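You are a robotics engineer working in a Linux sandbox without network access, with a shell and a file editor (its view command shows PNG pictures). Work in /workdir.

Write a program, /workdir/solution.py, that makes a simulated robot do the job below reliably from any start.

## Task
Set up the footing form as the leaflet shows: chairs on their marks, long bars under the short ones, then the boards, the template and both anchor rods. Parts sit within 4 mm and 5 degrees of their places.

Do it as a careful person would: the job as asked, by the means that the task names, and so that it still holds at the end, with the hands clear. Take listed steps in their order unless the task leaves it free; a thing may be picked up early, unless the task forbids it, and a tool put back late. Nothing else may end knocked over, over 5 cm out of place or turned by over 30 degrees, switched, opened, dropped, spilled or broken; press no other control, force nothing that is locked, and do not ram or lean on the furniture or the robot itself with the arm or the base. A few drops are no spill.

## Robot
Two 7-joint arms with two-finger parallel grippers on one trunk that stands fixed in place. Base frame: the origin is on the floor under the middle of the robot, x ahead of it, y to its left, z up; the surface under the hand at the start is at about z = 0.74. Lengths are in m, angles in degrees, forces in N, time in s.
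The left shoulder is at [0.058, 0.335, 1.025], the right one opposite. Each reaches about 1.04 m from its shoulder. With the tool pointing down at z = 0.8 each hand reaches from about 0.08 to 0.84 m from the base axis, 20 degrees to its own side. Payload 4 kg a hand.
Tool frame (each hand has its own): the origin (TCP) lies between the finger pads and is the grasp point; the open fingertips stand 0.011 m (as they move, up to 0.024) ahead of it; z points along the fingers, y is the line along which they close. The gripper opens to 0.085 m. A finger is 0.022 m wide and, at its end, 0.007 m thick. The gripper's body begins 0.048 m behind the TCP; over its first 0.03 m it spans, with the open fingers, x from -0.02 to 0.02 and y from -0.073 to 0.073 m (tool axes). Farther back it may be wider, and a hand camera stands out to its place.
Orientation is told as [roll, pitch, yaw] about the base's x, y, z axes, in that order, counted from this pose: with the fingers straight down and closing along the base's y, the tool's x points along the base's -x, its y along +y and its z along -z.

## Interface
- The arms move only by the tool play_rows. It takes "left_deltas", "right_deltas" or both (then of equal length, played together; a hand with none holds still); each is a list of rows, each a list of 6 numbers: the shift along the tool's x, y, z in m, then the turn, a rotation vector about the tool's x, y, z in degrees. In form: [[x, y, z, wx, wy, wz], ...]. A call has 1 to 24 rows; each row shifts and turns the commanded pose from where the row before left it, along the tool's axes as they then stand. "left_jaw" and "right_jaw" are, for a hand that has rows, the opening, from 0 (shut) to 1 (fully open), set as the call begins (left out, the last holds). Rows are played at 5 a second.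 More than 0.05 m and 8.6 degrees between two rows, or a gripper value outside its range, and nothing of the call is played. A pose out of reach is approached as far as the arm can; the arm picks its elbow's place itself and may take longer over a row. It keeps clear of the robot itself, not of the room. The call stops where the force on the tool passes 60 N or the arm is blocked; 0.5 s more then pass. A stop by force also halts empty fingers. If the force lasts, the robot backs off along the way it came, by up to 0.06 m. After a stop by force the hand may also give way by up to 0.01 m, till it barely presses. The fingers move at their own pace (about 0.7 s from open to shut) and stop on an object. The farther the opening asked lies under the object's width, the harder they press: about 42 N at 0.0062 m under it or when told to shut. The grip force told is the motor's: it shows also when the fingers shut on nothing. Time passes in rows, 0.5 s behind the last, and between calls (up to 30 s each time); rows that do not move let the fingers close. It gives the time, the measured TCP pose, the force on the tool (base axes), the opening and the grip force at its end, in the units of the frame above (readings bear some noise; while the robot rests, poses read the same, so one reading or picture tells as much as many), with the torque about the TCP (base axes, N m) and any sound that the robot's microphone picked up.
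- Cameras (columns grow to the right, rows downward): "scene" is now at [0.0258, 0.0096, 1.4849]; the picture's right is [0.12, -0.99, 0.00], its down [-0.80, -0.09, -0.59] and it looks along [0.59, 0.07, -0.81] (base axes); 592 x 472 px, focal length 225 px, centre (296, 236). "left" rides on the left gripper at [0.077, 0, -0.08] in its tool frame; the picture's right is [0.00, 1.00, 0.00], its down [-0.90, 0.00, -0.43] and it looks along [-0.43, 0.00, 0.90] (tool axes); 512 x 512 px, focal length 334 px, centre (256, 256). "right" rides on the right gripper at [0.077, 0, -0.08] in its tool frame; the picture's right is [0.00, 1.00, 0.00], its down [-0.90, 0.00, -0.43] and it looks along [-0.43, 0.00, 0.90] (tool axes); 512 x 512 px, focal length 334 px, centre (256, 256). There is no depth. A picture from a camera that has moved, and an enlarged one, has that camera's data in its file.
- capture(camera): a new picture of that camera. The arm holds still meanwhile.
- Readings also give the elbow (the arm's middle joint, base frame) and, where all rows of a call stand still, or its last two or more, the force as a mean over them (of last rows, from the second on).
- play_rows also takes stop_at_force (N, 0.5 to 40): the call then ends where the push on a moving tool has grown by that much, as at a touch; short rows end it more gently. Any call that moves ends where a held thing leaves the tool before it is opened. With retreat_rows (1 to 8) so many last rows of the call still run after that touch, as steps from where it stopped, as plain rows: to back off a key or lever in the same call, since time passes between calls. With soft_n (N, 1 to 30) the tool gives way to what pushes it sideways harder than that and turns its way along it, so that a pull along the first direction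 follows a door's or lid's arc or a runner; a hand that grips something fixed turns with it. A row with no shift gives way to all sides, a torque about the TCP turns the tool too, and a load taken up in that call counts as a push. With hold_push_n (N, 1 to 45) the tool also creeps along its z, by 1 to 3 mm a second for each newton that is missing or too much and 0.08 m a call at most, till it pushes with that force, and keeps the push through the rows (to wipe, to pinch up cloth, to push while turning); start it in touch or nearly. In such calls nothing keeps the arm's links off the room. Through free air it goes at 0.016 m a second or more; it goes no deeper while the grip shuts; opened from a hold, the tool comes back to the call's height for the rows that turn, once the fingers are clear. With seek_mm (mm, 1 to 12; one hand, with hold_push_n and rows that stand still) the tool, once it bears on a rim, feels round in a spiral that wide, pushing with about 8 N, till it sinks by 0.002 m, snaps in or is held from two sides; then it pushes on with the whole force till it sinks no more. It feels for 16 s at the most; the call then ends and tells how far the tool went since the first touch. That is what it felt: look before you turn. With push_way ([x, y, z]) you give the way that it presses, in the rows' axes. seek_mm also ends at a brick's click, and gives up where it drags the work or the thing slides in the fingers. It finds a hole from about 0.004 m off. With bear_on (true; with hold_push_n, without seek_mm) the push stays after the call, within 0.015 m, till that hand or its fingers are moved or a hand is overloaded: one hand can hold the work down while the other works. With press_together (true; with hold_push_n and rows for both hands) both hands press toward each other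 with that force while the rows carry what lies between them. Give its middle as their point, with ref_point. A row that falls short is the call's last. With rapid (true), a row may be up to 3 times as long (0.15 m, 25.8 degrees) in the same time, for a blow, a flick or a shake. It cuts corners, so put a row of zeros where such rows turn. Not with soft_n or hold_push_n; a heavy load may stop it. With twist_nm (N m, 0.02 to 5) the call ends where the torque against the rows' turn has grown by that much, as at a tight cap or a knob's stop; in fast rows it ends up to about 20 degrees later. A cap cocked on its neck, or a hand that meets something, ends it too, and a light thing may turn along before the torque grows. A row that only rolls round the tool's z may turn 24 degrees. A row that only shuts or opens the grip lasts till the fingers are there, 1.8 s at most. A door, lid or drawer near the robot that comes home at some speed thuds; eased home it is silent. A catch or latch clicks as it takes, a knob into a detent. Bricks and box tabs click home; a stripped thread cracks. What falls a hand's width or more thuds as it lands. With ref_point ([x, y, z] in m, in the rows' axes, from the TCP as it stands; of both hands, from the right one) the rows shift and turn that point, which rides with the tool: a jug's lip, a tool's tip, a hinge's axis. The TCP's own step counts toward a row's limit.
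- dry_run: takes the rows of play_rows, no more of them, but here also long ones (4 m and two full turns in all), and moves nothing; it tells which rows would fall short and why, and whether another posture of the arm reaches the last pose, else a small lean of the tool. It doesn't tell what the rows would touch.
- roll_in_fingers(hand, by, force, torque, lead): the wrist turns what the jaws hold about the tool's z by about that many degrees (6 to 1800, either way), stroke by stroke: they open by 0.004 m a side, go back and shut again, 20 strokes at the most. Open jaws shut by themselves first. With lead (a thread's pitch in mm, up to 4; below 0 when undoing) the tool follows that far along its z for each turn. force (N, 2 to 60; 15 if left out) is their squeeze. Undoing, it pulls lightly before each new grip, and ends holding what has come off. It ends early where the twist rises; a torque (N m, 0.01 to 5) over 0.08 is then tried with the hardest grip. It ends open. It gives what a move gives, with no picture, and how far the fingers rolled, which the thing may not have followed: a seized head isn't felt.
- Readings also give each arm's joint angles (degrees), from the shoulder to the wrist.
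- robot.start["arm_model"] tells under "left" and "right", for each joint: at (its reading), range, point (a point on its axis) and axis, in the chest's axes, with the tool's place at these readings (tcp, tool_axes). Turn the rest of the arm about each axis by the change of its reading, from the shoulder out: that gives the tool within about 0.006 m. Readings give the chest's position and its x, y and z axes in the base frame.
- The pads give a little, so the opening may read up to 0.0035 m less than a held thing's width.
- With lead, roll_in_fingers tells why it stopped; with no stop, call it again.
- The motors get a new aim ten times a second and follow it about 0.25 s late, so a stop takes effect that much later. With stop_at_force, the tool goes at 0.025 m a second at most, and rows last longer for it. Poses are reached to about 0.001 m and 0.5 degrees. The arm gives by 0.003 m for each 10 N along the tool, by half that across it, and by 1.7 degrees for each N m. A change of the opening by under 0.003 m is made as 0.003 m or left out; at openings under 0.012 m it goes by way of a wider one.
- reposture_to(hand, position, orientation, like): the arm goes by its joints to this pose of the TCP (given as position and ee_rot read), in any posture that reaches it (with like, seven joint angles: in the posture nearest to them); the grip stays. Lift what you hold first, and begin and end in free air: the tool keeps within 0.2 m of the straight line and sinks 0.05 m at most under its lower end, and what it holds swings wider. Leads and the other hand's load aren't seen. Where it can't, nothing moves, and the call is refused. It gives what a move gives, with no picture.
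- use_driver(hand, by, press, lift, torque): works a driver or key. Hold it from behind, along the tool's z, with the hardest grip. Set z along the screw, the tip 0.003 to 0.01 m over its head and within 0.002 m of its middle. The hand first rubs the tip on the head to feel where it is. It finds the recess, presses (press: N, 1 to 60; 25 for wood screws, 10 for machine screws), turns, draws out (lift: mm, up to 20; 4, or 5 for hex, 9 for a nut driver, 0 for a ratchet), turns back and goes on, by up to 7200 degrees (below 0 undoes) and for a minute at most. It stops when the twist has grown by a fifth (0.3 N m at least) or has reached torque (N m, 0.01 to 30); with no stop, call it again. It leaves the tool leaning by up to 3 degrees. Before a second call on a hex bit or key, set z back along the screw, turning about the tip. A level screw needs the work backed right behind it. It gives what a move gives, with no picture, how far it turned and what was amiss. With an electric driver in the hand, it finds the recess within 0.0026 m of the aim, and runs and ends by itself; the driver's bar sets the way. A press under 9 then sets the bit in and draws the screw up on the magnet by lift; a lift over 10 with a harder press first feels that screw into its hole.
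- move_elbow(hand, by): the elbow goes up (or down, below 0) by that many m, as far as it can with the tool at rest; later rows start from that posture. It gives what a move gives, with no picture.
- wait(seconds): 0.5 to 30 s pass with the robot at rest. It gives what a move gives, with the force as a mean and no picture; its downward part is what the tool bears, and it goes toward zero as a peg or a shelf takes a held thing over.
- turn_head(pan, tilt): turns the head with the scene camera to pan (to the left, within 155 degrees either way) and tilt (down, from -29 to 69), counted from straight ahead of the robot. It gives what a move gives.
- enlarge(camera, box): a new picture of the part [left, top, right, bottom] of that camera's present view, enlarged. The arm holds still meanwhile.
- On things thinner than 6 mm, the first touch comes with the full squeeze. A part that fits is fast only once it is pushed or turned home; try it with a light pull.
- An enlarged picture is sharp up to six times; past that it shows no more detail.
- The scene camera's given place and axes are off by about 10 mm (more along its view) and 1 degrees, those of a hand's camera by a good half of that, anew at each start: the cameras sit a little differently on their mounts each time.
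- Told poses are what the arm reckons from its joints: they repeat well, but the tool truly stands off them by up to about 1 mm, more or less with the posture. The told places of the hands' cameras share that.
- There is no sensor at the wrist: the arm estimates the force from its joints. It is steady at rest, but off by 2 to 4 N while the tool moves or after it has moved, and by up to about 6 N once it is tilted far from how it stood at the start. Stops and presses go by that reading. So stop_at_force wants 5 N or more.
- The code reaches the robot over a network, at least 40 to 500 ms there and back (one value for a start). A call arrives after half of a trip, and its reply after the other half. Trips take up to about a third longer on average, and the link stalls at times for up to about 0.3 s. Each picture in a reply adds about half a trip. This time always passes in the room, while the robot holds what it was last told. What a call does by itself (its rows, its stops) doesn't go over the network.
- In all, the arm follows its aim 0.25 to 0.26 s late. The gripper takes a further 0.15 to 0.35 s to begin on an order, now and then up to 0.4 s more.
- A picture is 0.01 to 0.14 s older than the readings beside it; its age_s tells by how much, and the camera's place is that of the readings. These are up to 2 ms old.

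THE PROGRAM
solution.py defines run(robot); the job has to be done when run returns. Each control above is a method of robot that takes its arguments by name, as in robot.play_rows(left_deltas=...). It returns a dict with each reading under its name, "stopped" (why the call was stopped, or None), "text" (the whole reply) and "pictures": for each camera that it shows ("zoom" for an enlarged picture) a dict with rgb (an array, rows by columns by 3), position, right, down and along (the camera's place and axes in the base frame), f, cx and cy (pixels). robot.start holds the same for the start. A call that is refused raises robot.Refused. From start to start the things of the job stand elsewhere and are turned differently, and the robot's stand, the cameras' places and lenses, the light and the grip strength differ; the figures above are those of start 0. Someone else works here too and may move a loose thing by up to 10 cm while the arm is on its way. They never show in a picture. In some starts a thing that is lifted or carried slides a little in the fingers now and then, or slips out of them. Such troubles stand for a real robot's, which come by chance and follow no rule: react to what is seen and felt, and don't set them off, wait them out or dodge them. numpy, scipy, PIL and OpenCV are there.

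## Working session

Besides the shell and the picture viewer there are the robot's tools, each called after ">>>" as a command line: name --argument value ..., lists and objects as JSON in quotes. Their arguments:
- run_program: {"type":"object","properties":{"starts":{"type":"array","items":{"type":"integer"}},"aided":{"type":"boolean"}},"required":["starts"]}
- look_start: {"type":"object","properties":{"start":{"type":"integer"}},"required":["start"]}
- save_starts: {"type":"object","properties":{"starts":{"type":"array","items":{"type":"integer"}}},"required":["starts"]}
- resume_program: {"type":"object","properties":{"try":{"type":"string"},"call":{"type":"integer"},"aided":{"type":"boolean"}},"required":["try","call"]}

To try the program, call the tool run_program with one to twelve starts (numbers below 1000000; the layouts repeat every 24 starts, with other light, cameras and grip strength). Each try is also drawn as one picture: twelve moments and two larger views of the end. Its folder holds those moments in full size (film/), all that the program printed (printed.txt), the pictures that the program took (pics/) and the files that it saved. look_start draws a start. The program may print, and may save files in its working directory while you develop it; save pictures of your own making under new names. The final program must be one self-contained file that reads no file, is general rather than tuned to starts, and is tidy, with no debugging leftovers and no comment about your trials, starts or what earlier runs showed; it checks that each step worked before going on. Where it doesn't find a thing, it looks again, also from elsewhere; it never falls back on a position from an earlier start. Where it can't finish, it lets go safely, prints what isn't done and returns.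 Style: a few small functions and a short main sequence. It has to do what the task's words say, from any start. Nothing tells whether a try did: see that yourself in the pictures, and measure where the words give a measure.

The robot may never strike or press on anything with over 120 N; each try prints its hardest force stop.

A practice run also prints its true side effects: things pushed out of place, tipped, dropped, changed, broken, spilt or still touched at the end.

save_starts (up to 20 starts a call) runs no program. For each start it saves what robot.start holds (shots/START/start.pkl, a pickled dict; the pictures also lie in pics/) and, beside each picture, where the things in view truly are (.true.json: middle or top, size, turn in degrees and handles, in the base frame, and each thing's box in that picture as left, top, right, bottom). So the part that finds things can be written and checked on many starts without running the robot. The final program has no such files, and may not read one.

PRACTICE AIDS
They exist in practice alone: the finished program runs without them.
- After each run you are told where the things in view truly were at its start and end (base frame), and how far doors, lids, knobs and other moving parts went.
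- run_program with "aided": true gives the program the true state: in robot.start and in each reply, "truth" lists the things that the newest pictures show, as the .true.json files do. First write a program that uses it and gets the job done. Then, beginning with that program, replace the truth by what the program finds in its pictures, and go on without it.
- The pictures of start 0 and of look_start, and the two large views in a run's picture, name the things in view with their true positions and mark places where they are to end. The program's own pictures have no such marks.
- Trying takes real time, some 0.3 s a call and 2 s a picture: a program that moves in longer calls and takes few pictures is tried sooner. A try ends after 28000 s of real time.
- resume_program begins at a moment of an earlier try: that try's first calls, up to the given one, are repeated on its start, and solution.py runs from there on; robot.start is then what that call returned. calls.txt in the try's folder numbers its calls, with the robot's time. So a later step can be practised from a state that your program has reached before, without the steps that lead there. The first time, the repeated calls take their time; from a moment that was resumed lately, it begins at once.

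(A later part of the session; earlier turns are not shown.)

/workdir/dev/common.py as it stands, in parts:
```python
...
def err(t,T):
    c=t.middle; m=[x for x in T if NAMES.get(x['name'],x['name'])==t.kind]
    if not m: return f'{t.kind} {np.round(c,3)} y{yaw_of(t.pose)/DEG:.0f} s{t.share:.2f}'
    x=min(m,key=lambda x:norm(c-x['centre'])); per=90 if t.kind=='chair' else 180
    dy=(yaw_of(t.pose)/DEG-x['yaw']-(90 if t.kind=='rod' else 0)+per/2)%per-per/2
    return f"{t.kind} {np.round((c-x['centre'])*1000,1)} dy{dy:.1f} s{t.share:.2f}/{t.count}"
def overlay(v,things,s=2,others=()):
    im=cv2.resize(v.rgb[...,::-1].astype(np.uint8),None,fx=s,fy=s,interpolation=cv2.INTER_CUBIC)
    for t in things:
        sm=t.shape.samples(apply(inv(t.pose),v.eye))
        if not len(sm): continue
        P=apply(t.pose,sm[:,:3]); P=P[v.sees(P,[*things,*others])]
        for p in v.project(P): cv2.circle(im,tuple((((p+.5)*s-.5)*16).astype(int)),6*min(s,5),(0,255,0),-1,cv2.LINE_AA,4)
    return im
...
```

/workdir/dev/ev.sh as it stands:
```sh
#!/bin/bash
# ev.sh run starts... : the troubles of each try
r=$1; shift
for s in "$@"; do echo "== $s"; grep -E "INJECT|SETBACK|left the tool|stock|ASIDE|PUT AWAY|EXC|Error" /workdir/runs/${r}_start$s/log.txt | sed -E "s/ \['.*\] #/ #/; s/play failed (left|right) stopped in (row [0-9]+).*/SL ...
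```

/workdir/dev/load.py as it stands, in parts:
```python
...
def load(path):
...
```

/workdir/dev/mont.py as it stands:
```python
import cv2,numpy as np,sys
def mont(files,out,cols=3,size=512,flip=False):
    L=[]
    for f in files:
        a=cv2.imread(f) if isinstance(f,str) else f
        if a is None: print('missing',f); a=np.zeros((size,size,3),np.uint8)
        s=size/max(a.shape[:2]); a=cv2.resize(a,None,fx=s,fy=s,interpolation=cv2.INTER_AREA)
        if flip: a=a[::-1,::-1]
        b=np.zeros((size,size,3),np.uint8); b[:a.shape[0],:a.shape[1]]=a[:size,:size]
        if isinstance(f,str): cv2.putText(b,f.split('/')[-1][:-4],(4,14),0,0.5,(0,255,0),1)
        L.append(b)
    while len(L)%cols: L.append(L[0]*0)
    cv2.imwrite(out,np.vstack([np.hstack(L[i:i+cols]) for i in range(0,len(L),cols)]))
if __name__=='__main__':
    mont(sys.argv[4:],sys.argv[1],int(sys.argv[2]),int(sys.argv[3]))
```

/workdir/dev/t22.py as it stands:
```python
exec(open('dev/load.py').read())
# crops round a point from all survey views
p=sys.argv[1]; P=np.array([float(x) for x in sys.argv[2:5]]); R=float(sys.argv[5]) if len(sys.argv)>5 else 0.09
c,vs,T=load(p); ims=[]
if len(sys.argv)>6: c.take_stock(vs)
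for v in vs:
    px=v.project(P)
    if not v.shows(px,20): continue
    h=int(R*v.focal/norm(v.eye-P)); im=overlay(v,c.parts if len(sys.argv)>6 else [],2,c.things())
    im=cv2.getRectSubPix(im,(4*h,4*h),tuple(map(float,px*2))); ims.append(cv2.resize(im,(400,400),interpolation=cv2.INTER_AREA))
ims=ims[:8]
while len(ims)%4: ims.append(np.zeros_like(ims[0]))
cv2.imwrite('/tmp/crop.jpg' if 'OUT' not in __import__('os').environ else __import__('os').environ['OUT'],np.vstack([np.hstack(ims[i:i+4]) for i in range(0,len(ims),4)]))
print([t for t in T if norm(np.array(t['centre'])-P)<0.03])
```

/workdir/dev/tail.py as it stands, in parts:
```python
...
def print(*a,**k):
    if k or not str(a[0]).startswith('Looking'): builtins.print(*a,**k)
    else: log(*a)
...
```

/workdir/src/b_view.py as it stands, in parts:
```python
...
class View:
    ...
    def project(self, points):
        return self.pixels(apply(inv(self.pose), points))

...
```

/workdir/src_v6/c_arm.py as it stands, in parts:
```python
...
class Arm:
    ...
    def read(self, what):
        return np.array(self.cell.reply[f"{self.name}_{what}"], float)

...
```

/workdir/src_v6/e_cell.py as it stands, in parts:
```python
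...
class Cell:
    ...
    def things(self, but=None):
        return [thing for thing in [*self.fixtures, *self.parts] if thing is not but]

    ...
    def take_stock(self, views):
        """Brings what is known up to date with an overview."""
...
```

View /tmp/m.jpg

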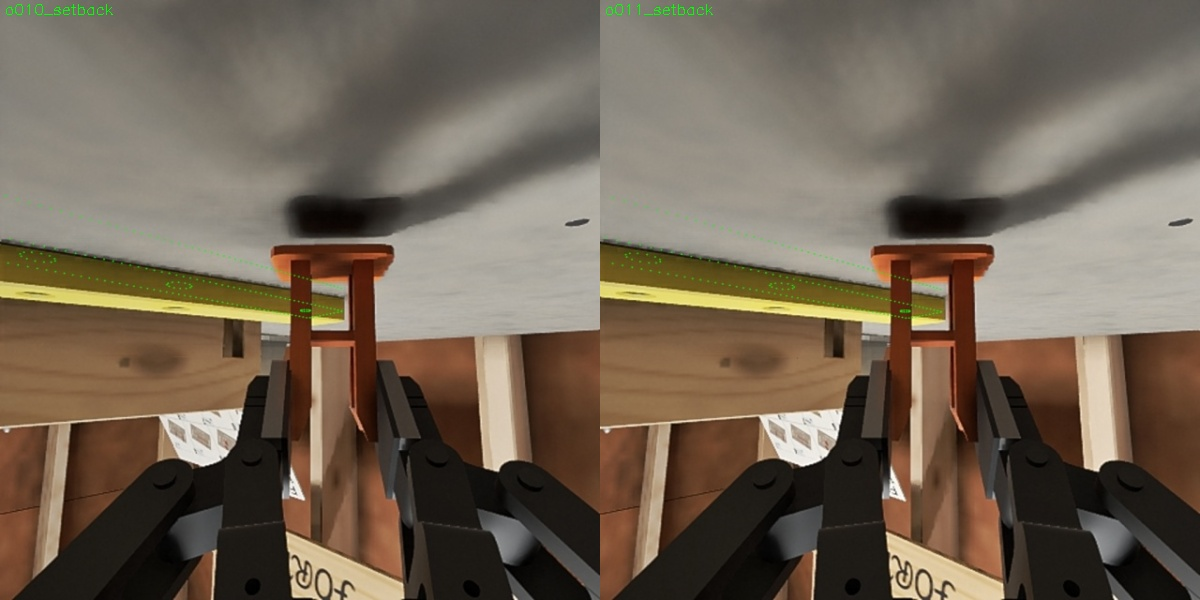

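```bash
cd /workdir && grep -E "c(4[89].|5[0-6].)\]" runs/023_start129/log.txt | cut -c1-250 | tail -22; python3 - <<'E'
import pickle,numpy as np
exec(open('dev/load.py').read())
c,vs,T=load('runs/023_start130/data1.pkl')
for t in c.parts:
    if t.kind=='template': print(err(t,T))
c,vs,T=load('runs/023_start130/data0.pkl'); c.take_stock(vs)
for t in c.parts:
    if t.kind=='template': print(err(t,T))
E
```

```text
[757s c483]   track long board [ 0.6 -1.4 -1.3] dy0.7 s0.87/385 fits 1 inhand [ 1.4 -1.1  1.3] [0.4 0.  0.1] open 0.0188 #57
[760s c486]   track long board [ 0.3 -1.1 -1.7] dy0.2 s0.89/383 fits 1 inhand [ 1.  -0.7  1.2] [ 0.4 -0.1 -0. ] open 0.0188 #58
[767s c488]    sink to 39: at 42.2 off [ 0.6 -1.2] ang 0.3 [-1.6  1.8  4.2] 
[772s c492]   track long board [ 0.8 -1.  -1.6] dy0.3 s0.84/337 fits 2 inhand [-6.  -0.5  9.1] [1.  4.7 0.1] open 0.0193 #59
[772s c492]   NOT DOWN [-0.   5.9 32.3] [-0.3  0.6  2. ]
[777s c495] SETBACK in insert the short board seems to have been pushed from its place ['long board [  1.3   1.3 -54.2] dy0.1 s0.45/332', 'short board [-0.8 -0.6 -0.4] dy-0.0 s0.83/281'] #60
[777s c495] Looking again: the short board seems to have been pushed from its place
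[777s c495] PUT AWAY long board
[788s c499]   look template [-1.5  2.3  0.1] dy1.5 s0.88/43  #61
[790s c500]   let go at [0.6592 0.2213 0.7405] F [0.6 2.2 0.7]
[860s c549] stock 15 4 placed 10 []
[860s c549] FILL short board [0.609 0.053 0.752]
[860s c549] ASIDE long board
[874s c553]   look long board [-0.5  0.1 -0.1] dy0.7 s1.00/118 100/76 75/219 0/0 0/0 #62
[874s c554]  plan long board [ 0.721 -0.082  0.752] l 1.8 g[-6. 86.] [c0.7 lean45 tw-72 L0.684 o37] [c0.4 lean45 tw27 L0.517 o37]
[876s c556]   look long board [ 0.1  0.2 -0.1] dy0.7 s0.98/114 100/50 88/78 0/0 0/0 #63
[876s c557]  plan long board [ 0.721 -0.082  0.752] l 1.8 g[-6. 86.] [c0.7 lean45 tw-72 L0.684 o37] [c0.4 lean45 tw27 L0.517 o37]
[896s c567] INJECT long board [0.745 0.182 0.977] open 0.0104
[896s c567] SETBACK in lay_down the left arm did not get there ['rod block [ 0.761 -0.393  0.76 ] y90 s1.00', 'long board [ 0.1  0.2 -0.1] dy0.7 s0.98/114'] #64
[896s c567] Looking again: the left arm did not get there
template [-0.5 -1.3  0.1] dy-0.6 s0.00/0
template [-0.5 -1.3  0.1] dy-0.6 s0.78/913
```

```bash
cd /workdir && ls runs/023_start126/data* runs/023_start129/data* | tr '\n' ' '; cat > dev/t28.py <<'E'
exec(open('dev/load.py').read())
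# form crops: scene tile + best hand views, for several pkls
rows=[]
for p in [a for a in sys.argv[1:] if a!='fit']:
    c,vs,T=load(p); P=c.base.at+(0,0,0.04)
    if 'fit' in sys.argv: c.take_stock(vs)
    ims=[]
    for v in sorted(vs,key=lambda v:norm((v.project(P)-v.centre)/v.centre))[:3]:
        im=overlay(v,c.parts if 'fit' in sys.argv else [],2,c.things()); ims.append(cv2.resize(im,(520,520),interpolation=cv2.INTER_AREA))
    rows.append(np.hstack(ims))
cv2.imwrite('/tmp/crop.jpg',np.vstack(rows))
E
python3 dev/t28.py runs/023_start126/data5.pkl runs/023_start129/data6.pkl
```

```text
runs/023_start126/data0.pkl runs/023_start126/data1.pkl runs/023_start126/data10.pkl runs/023_start126/data11.pkl runs/023_start126/data12.pkl runs/023_start126/data13.pkl runs/023_start126/data14.pkl runs/023_start126/data15.pkl runs/023_start126/data16.pkl runs/023_start126/data17.pkl runs/023_start126/data18.pkl runs/023_start126/data19.pkl runs/023_start126/data2.pkl runs/023_start126/data3.pkl runs/023_start126/data4.pkl runs/023_start126/data5.pkl runs/023_start126/data6.pkl runs/023_start126/data7.pkl runs/023_start126/data8.pkl runs/023_start126/data9.pkl runs/023_start129/data0.pkl runs/023_start129/data1.pkl runs/023_start129/data10.pkl runs/023_start129/data11.pkl runs/023_start129/data12.pkl runs/023_start129/data13.pkl runs/023_start129/data14.pkl runs/023_start129/data15.pkl runs/023_start129/data16.pkl runs/023_start129/data17.pkl runs/023_start129/data18.pkl runs/023_start129/data19.pkl runs/023_start129/data2.pkl runs/023_start129/data3.pkl runs/023_start129/data4.pkl runs/023_start129/data5.pkl runs/023_start129/data6.pkl runs/023_start129/data7.pkl runs/023_start129/data8.pkl runs/023_start129/data9.pkl 
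```

View /tmp/crop.jpg

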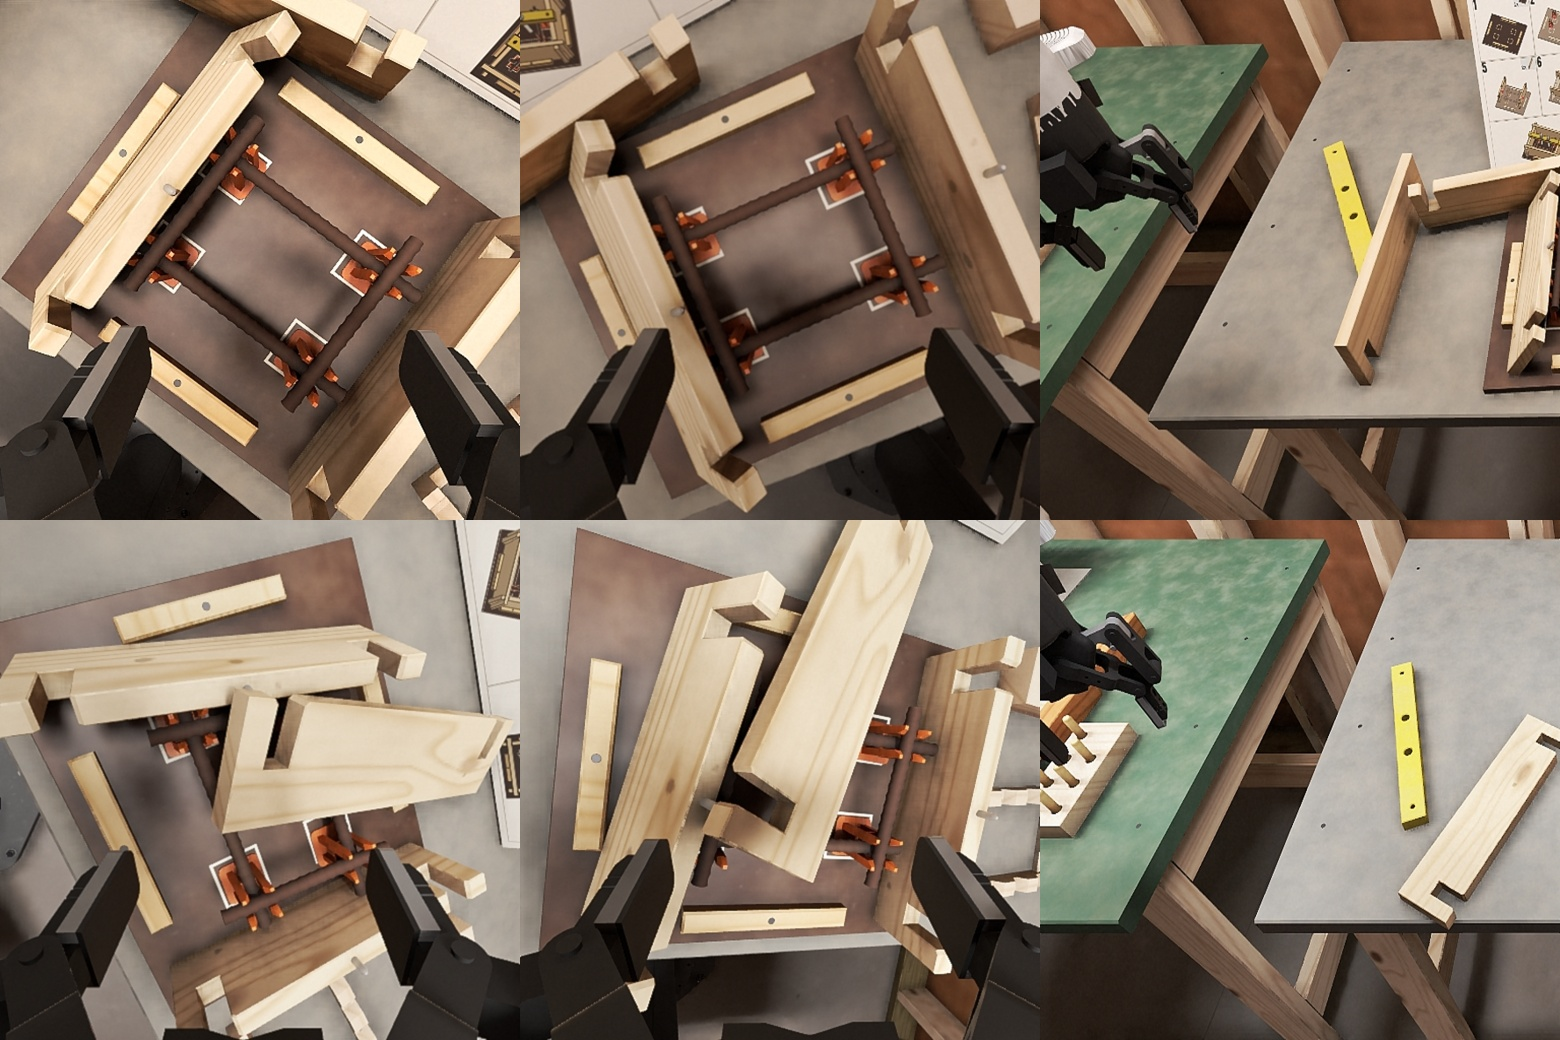

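```bash
cd /workdir && python3 dev/t22.py runs/023_start125/data3.pkl 0.59 -0.282 0.768 0.13 fit; grep -E "c(3[56].|4[34].|50.)\]" runs/023_start125/log.txt | cut -c1-200; W=220 dev/ev.sh 023 121 122 127 128
```

```text
[554s c353] stock 15 4 placed 4 [] | NEW long bar [ 15.9  -3.6 -21.7] dy0.1 s0.92/287 at [ 0.606 -0.282  0.746] up [-0. -0.  1.]
[554s c353] FILL long bar [ 0.665 -0.003  0.788]
[578s c357]   look long bar [-1.2  0.3  0. ] dy0.3 s0.79/116 0/0 72/173 86/92 70/70 72/82 #23
[578s c358]  plan long bar [ 0.552 -0.251  0.759] r 3.4 g[-1. 22.] [c2.1 lean15 tw-9 L0.424 o21] [c0.3 lean15 tw70 L0.665 o31]
[582s c361]   look long bar [-0.4  0.5  0. ] dy0.4 s0.82/110 0/0 73/171 81/92 62/24 70/71 #24
[582s c362]  plan long bar [ 0.552 -0.251  0.759] r 2.8 g[-1. 22.] [c1.6 lean18 tw-3 L0.419 o25] [c0.3 lean15 tw70 L0.665 o31]
[589s c366]    play failed right stopped in row 7 (right hand): the force on the tool changed by as much as was asked; the  [0.0161 0.0025] [ 18.2  38.1  22.3 113.  -58.8  27.5  51.4] [ 0.2 -2.   1.3]
[590s c367] SETBACK in pick_up the fingers met something on the way to the long bar ['bar rest [ 0.556 -0.313  0.751] y92 s0.73', 'long bar [ 15.9  -4.1 -21.7] dy0.1 s0.70/71'] #25
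[590s c367] Looking again: the fingers met something on the way to the long bar
[716s c431]   look long bar [3.7 0.2 7.5] dy0.8 s0.75/116 100/40 86/195 88/82 91/55 73/116 82/88 #26
[716s c432]  plan long bar [ 0.594 -0.278  0.775] r 2.1 g[-3. 22.] [c0.8 lean27 tw-16 L0.422 o25] [c0.3 lean25 tw74 L0.646 o31]
[718s c435]   look long bar [3.2 0.8 7.5] dy0.8 s0.68/98 100/69 81/161 91/60 78/43 97/82 85/104 #27
[718s c436]  plan long bar [ 0.593 -0.277  0.775] r 2.1 g[-16.  22.] [c0.3 lean15 tw-10 L0.448 o25] [c0.3 lean15 tw71 L0.660 o31]
[728s c441]   let go at [ 0.5935 -0.2775  0.7755] F [-0.4 -3.1  5.5]
[734s c444] SETBACK in pick_up the fingers did not close on the long bar ['rod block [ 0.73  -0.306  0.76 ] y92 s1.00', 'long bar [3.2 0.8 7.5] dy0.8 s0.68/98'] #28
[734s c444] Looking again: the fingers did not close on the long bar
[829s c509] SETBACK in track the long bar does not show in the fingers ['long bar [-0.4  4.  10. ] dy0.1 s0.14/192', 'long bar [ 1.6 -5.9 -7.5] dy-0.6 s0.22/173'] #31
[829s c509] Looking again: the long bar does not show in the fingers
[829s c509] PUT AWAY long bar
== 121
[c77] stock 15 4 placed 0 []
[c333] ASIDE rod
[c462] ! the short board seems to have been pushed from its place #56
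[c511] stock 15 4 placed 11 []
[c630] INJECT rod [ 0.676 -0.222 0.962] open 0.0036
[c689] stock 15 4 placed 13 [] | NEW rod [0.5 0. 0.1] dy-0.5 s0.87/537 at [ 0.679 -0.32 0.753] up [ 0.13 -0. 0.99]
== 122
[c77] stock 15 4 placed 0 []
[c324] ASIDE rod
[c343] INJECT rod [ 0.718 -0.561 0.881] open 0.0
[c401] stock 15 4 placed 8 [] | NEW rod [ 1. -0.2 0.1] dy-3.4 s0.79/530 at [ 0.709 -0.553 0.753] up [ 0.13 -0. 0.99]
[c401] ASIDE rod
[c477] INJECT short board [0.682 0.231 0.804] open 0.0188
[c477] PUT AWAY short board
[c533] stock 15 4 placed 9 []
[c679] INJECT rod [ 0.735 -0.341 0.974] open 0.0056
[c738] stock 15 4 placed 13 [] | NEW rod [1.8 0.1 0.1] dy13.5 s0.87/539 at [ 0.675 -0.391 0.753] up [0.13 0. 0.99]
[c772] ASIDE rod
[c811] INJECT rod [ 0.702 -0.498 0.764] open 0.0124
[c811] PUT AWAY rod
[c869] stock 15 4 placed 14 []
== 127
[c77] stock 15 4 placed 0 []
[c157] INJECT chair [0.59 0.024 0.91 ] open 0.0232
[c218] stock 15 4 placed 2 [] | NEW chair [0.9 0.1 0.4] dy-2.2 s0.70/814 at [0.653 0.02 0.769] up [-0.02 0.99 -0.14]
[c218] ASIDE chair
[c218] ASIDE chair
[c241] ASIDE chair
[c266] ASIDE chair
[c299] ! the chair is not where it should be #22
[c357] stock 15 4 placed 1 [] | NEW chair [ 0. -0.2 -0. ] dy0.5 s0.95/446 at [ 0.771 -0.416 0.77 ] up [-0. 0. 1.]
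[c376] INJECT chair [ 0.867 -0.259 0.913] open 0.0232
[c432] stock 15 4 placed 1 [] | NEW chair [ 1.8 0.7 -3.3] dy-1.5 s0.91/503 at [ 0.986 -0.211 0.754] up [ 0.03 -1. -0.09]
[c432] ASIDE chair
[c449] ! the fingers did not close on the chair #28
[c496] stock 15 4 placed 1 []
[c496] ASIDE chair
[c522] ASIDE chair
[c693] INJECT long bar [ 0.497 -0.078 0.88 ] open 0.0048
[c752] stock 15 4 placed 5 [] | NEW long bar [-0.4 -0.4 0.3] dy-0.3 s0.93/463 at [ 0.473 -0.122 0.746] up [ 0. -0. 1.]
[c855] ASIDE rod
[c883] ASIDE rod
== 128
[c75] stock 15 4 placed 0 []
[c311] INJECT short bar [0.672 0.179 0.84 ] open 0.0042
[c371] stock 15 4 placed 8 [] | NEW short bar [-0.4 -0.2 -1.2] dy0.2 s0.86/368 at [0.67 0.18 0.8 ] up [-0.01 0. 1. ]
[c371] ASIDE rod
[c392] INJECT rod [ 0.5 -0.46 0.783] open 0.0034
[c452] stock 15 4 placed 8 [] | NEW rod [ 0.4 -1.5 0.1] dy-1.3 s0.80/529 at [ 0.543 -0.469 0.753] up [ 0.13 -0. 0.99]
[c452] ASIDE rod
[c471] INJECT rod [ 0.641 -0.419 0.894] open 0.0053
[c532] stock 15 4 placed 8 [] | NEW rod [ 0.4 -0.9 0.1] dy4.9 s0.80/527 at [ 0.616 -0.438 0.753] up [ 0.13 -0. 0.99]Traceback (most recent call last):
  File "/workdir/dev/t22.py", line 5, in <module>
    if len(sys.argv)>6: c.take_stock(vs)
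                        ~~~~~~~~~~~~^^^^
  File "/workdir/src/e_cell.py", line 195, in take_stock
    fits = [fit for kind in kinds if self.setbacks and self.missing(kind) for fit in self.track_down(kind, views)]
                                                                                     ~~~~~~~~~~~~~~~^^^^^^^^^^^^^
  File "/workdir/src/e_cell.py", line 168, in track_down
    views += self.close_views(fit)
             ~~~~~~~~~~~~~~~~^^^^^
  File "/workdir/src/e_cell.py", line 159, in close_views
    views = [self.hand_view(arm) for view in CLOSE_VIEWS if self.go_look(arm, thing.middle, distance, *view)]
                                                            ~~~~~~~~~~~~^^^^^^^^^^^^^^^^^^^^^^^^^^^^^^^^^^^^
  File "/workdir/src/e_cell.py", line 103, in go_look
    self.travel(arm, tool)
    ~~~~~~~~~~~^^^^^^^^^^^
  File "/workdir/src/e_cell.py", line 70, in travel
    self.make_way(arm)
    ~~~~~~~~~~~~~^^^^^
  File "/workdir/src/e_cell.py", line 86, in make_way
    self.park(next(other for other in self.arms if other is not arm))
    ~~~~~~~~~^^^^^^^^^^^^^^^^^^^^^^^^^^^^^^^^^^^^^^^^^^^^^^^^^^^^^^^^
  File "/workdir/src/e_cell.py", line 91, in park
    self.travel(arm, arm.home)
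    ~~~~~~~~~~~^^^^^^^^^^^^^^^
  File "/workdir/src/e_cell.py", line 82, in travel
    if (distance > 0.001 or angle > DEG / 2) and not arm.move(*leg):
                                                     ~~~~~~~~^^^^^^
  File "/workdir/src/c_arm.py", line 119, in move
    return all(self.play(rows[i:i + 24], poses[i:i + 24][-1], **options) for i in range(0, len(rows), 24))
  File "/workdir/src/c_arm.py", line 119, in <genexpr>
    return all(self.play(rows[i:i + 24], poses[i:i + 24][-1], **options) for i in range(0, len(rows), 24))
               ~~~~~~~~~^^^^^^^^^^^^^^^^^^^^^^^^^^^^^^^^^^^^^^^^^^^^^^^^
  File "/workdir/src/c_arm.py", line 108, in play
    reply = self.cell.reply = self.robot.play_rows(**{f"{self.name}_deltas": rows}, **options)
                              ^^^^^^^^^^^^^^^^^^^^
AttributeError: 'R' object has no attribute 'play_rows'
```

View /tmp/crop.jpg

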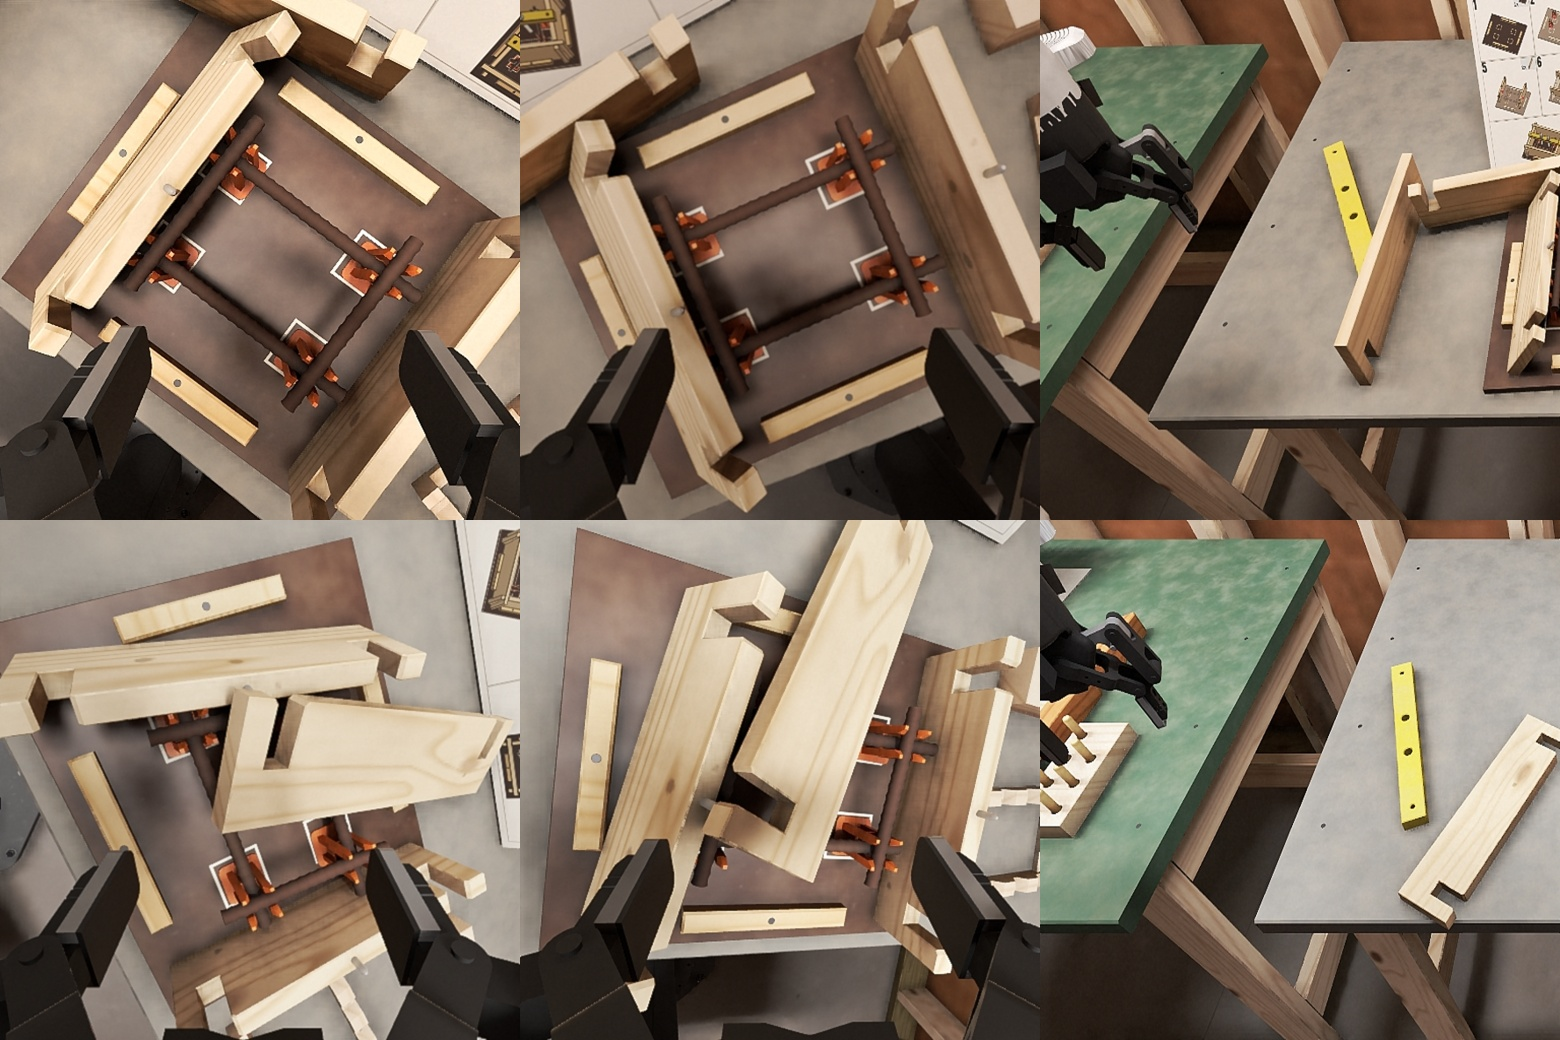

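```bash
cd /workdir && echo "Cell.close_views=lambda c,t:[]" >> dev/load.py && sed -i 's/(400,400)/(320,320)/' dev/t22.py && python3 dev/t22.py runs/023_start125/data3.pkl 0.59 -0.282 0.768 0.13 fit
```

```text
[{'name': 'long rebar', 'centre': [0.59, -0.278, 0.768], 'size': [0.21, 0.013, 0.013], 'yaw': -3.0, 'tilt': 146, 'foot_top_z': [0.759, 0.777]}]
```

View /tmp/crop.jpg

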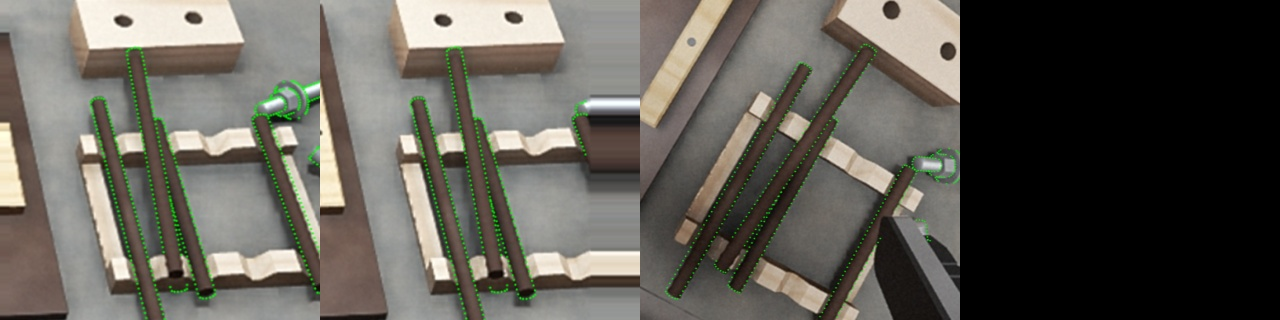

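```bash
cd /workdir && python3 dev/mont.py /tmp/m.jpg 3 480 runs/023_start130/o008* runs/023_start130/o009* runs/023_start130/o013* runs/023_start126/o008* runs/023_start124/o018* runs/023_start127/o022*; grep -h -A0 -E "SETBACK.*chair is not" runs/023_start{130,126,124,127}/log.txt | cut -c1-220 | grep -E "#(13|8|18|22)$"; grep -B6 -E "SETBACK.*#22$" runs/023_start127/log.txt | cut -c1-200;  grep -B6 -E "SETBACK.*#18$" runs/023_start124/log.txt | cut -c1-200
```

```text
[462s c264] SETBACK in recheck the chair is not where it should be ['chair [-5.3  1.9 -0.1] dy1.1 s0.55/299', 'chair [-5.3  1.9 -0.1] dy1.1 s0.55/299'] #13
[374s c198] SETBACK in recheck the chair is not where it should be ['short board [-1.7  0.1  0.4] dy0.1 s0.77/36', 'chair [-1.8  0.1 -1.4] dy-0.7 s0.44/242'] #8
[614s c373] SETBACK in recheck the chair is not where it should be ['template [-1.6 -0.   0.1] dy-0.7 s0.97/126', 'chair [-1.   1.3  0. ] dy2.1 s0.53/136'] #18
[437s c299] SETBACK in recheck the chair is not where it should be ['rod block [ 0.759 -0.196  0.76 ] y90 s1.00', 'chair [-0.9 -1.   0. ] dy-1.1 s0.00/124'] #22
[424s c287]   look rod [-2.8 -0.9  0.1] dy-0.9 s0.82/124  #20
[426s c288]   let go at [ 0.5005 -0.5404  0.7391] F [ 4.3 -2.4 -1.5]
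[431s c291] not filled chair
[431s c291] FILL chair [0.69  0.025 0.752]
[436s c296]   look chair [-0.9 -1.   0. ] dy-1.1 s0.99/114 100/55 63/51 93/147 96/33 92/13 89/106 94/75 #21
[436s c297]  plan chair [ 0.74  -0.341  0.74 ] r 0.1 g[-4. 46.] [c0.0 lean25 tw1 L0.549 o45] [c0.0 lean25 tw-36 L0.616 o45]
[437s c299] SETBACK in recheck the chair is not where it should be ['rod block [ 0.759 -0.196  0.76 ] y90 s1.00', 'chair [-0.9 -1.   0. ] dy-1.1 s0.00/124'] #22
[583s c353]   look chair [-15.4  10.5  -8.9] dy0.6 s0.62/186 0/0 100/102 #16
[583s c354]  plan chair [0.507 0.539 0.744] l 5.5 g[ 0. 43.] [c0.0 lean28 tw-46 L0.616 o45] [c0.4 lean55 tw-79 L0.423 o45]
[601s c365]   look template [-1.2  0.9  0.1] dy-0.8 s0.99/301  #17
[603s c366]   let go at [0.5406 0.5802 0.7393] F [2.7 0.2 2.4]
[608s c369] not filled chair
[608s c369] FILL chair [0.66  0.093 0.752]
[614s c373] SETBACK in recheck the chair is not where it should be ['template [-1.6 -0.   0.1] dy-0.7 s0.97/126', 'chair [-1.   1.3  0. ] dy2.1 s0.53/136'] #18
```

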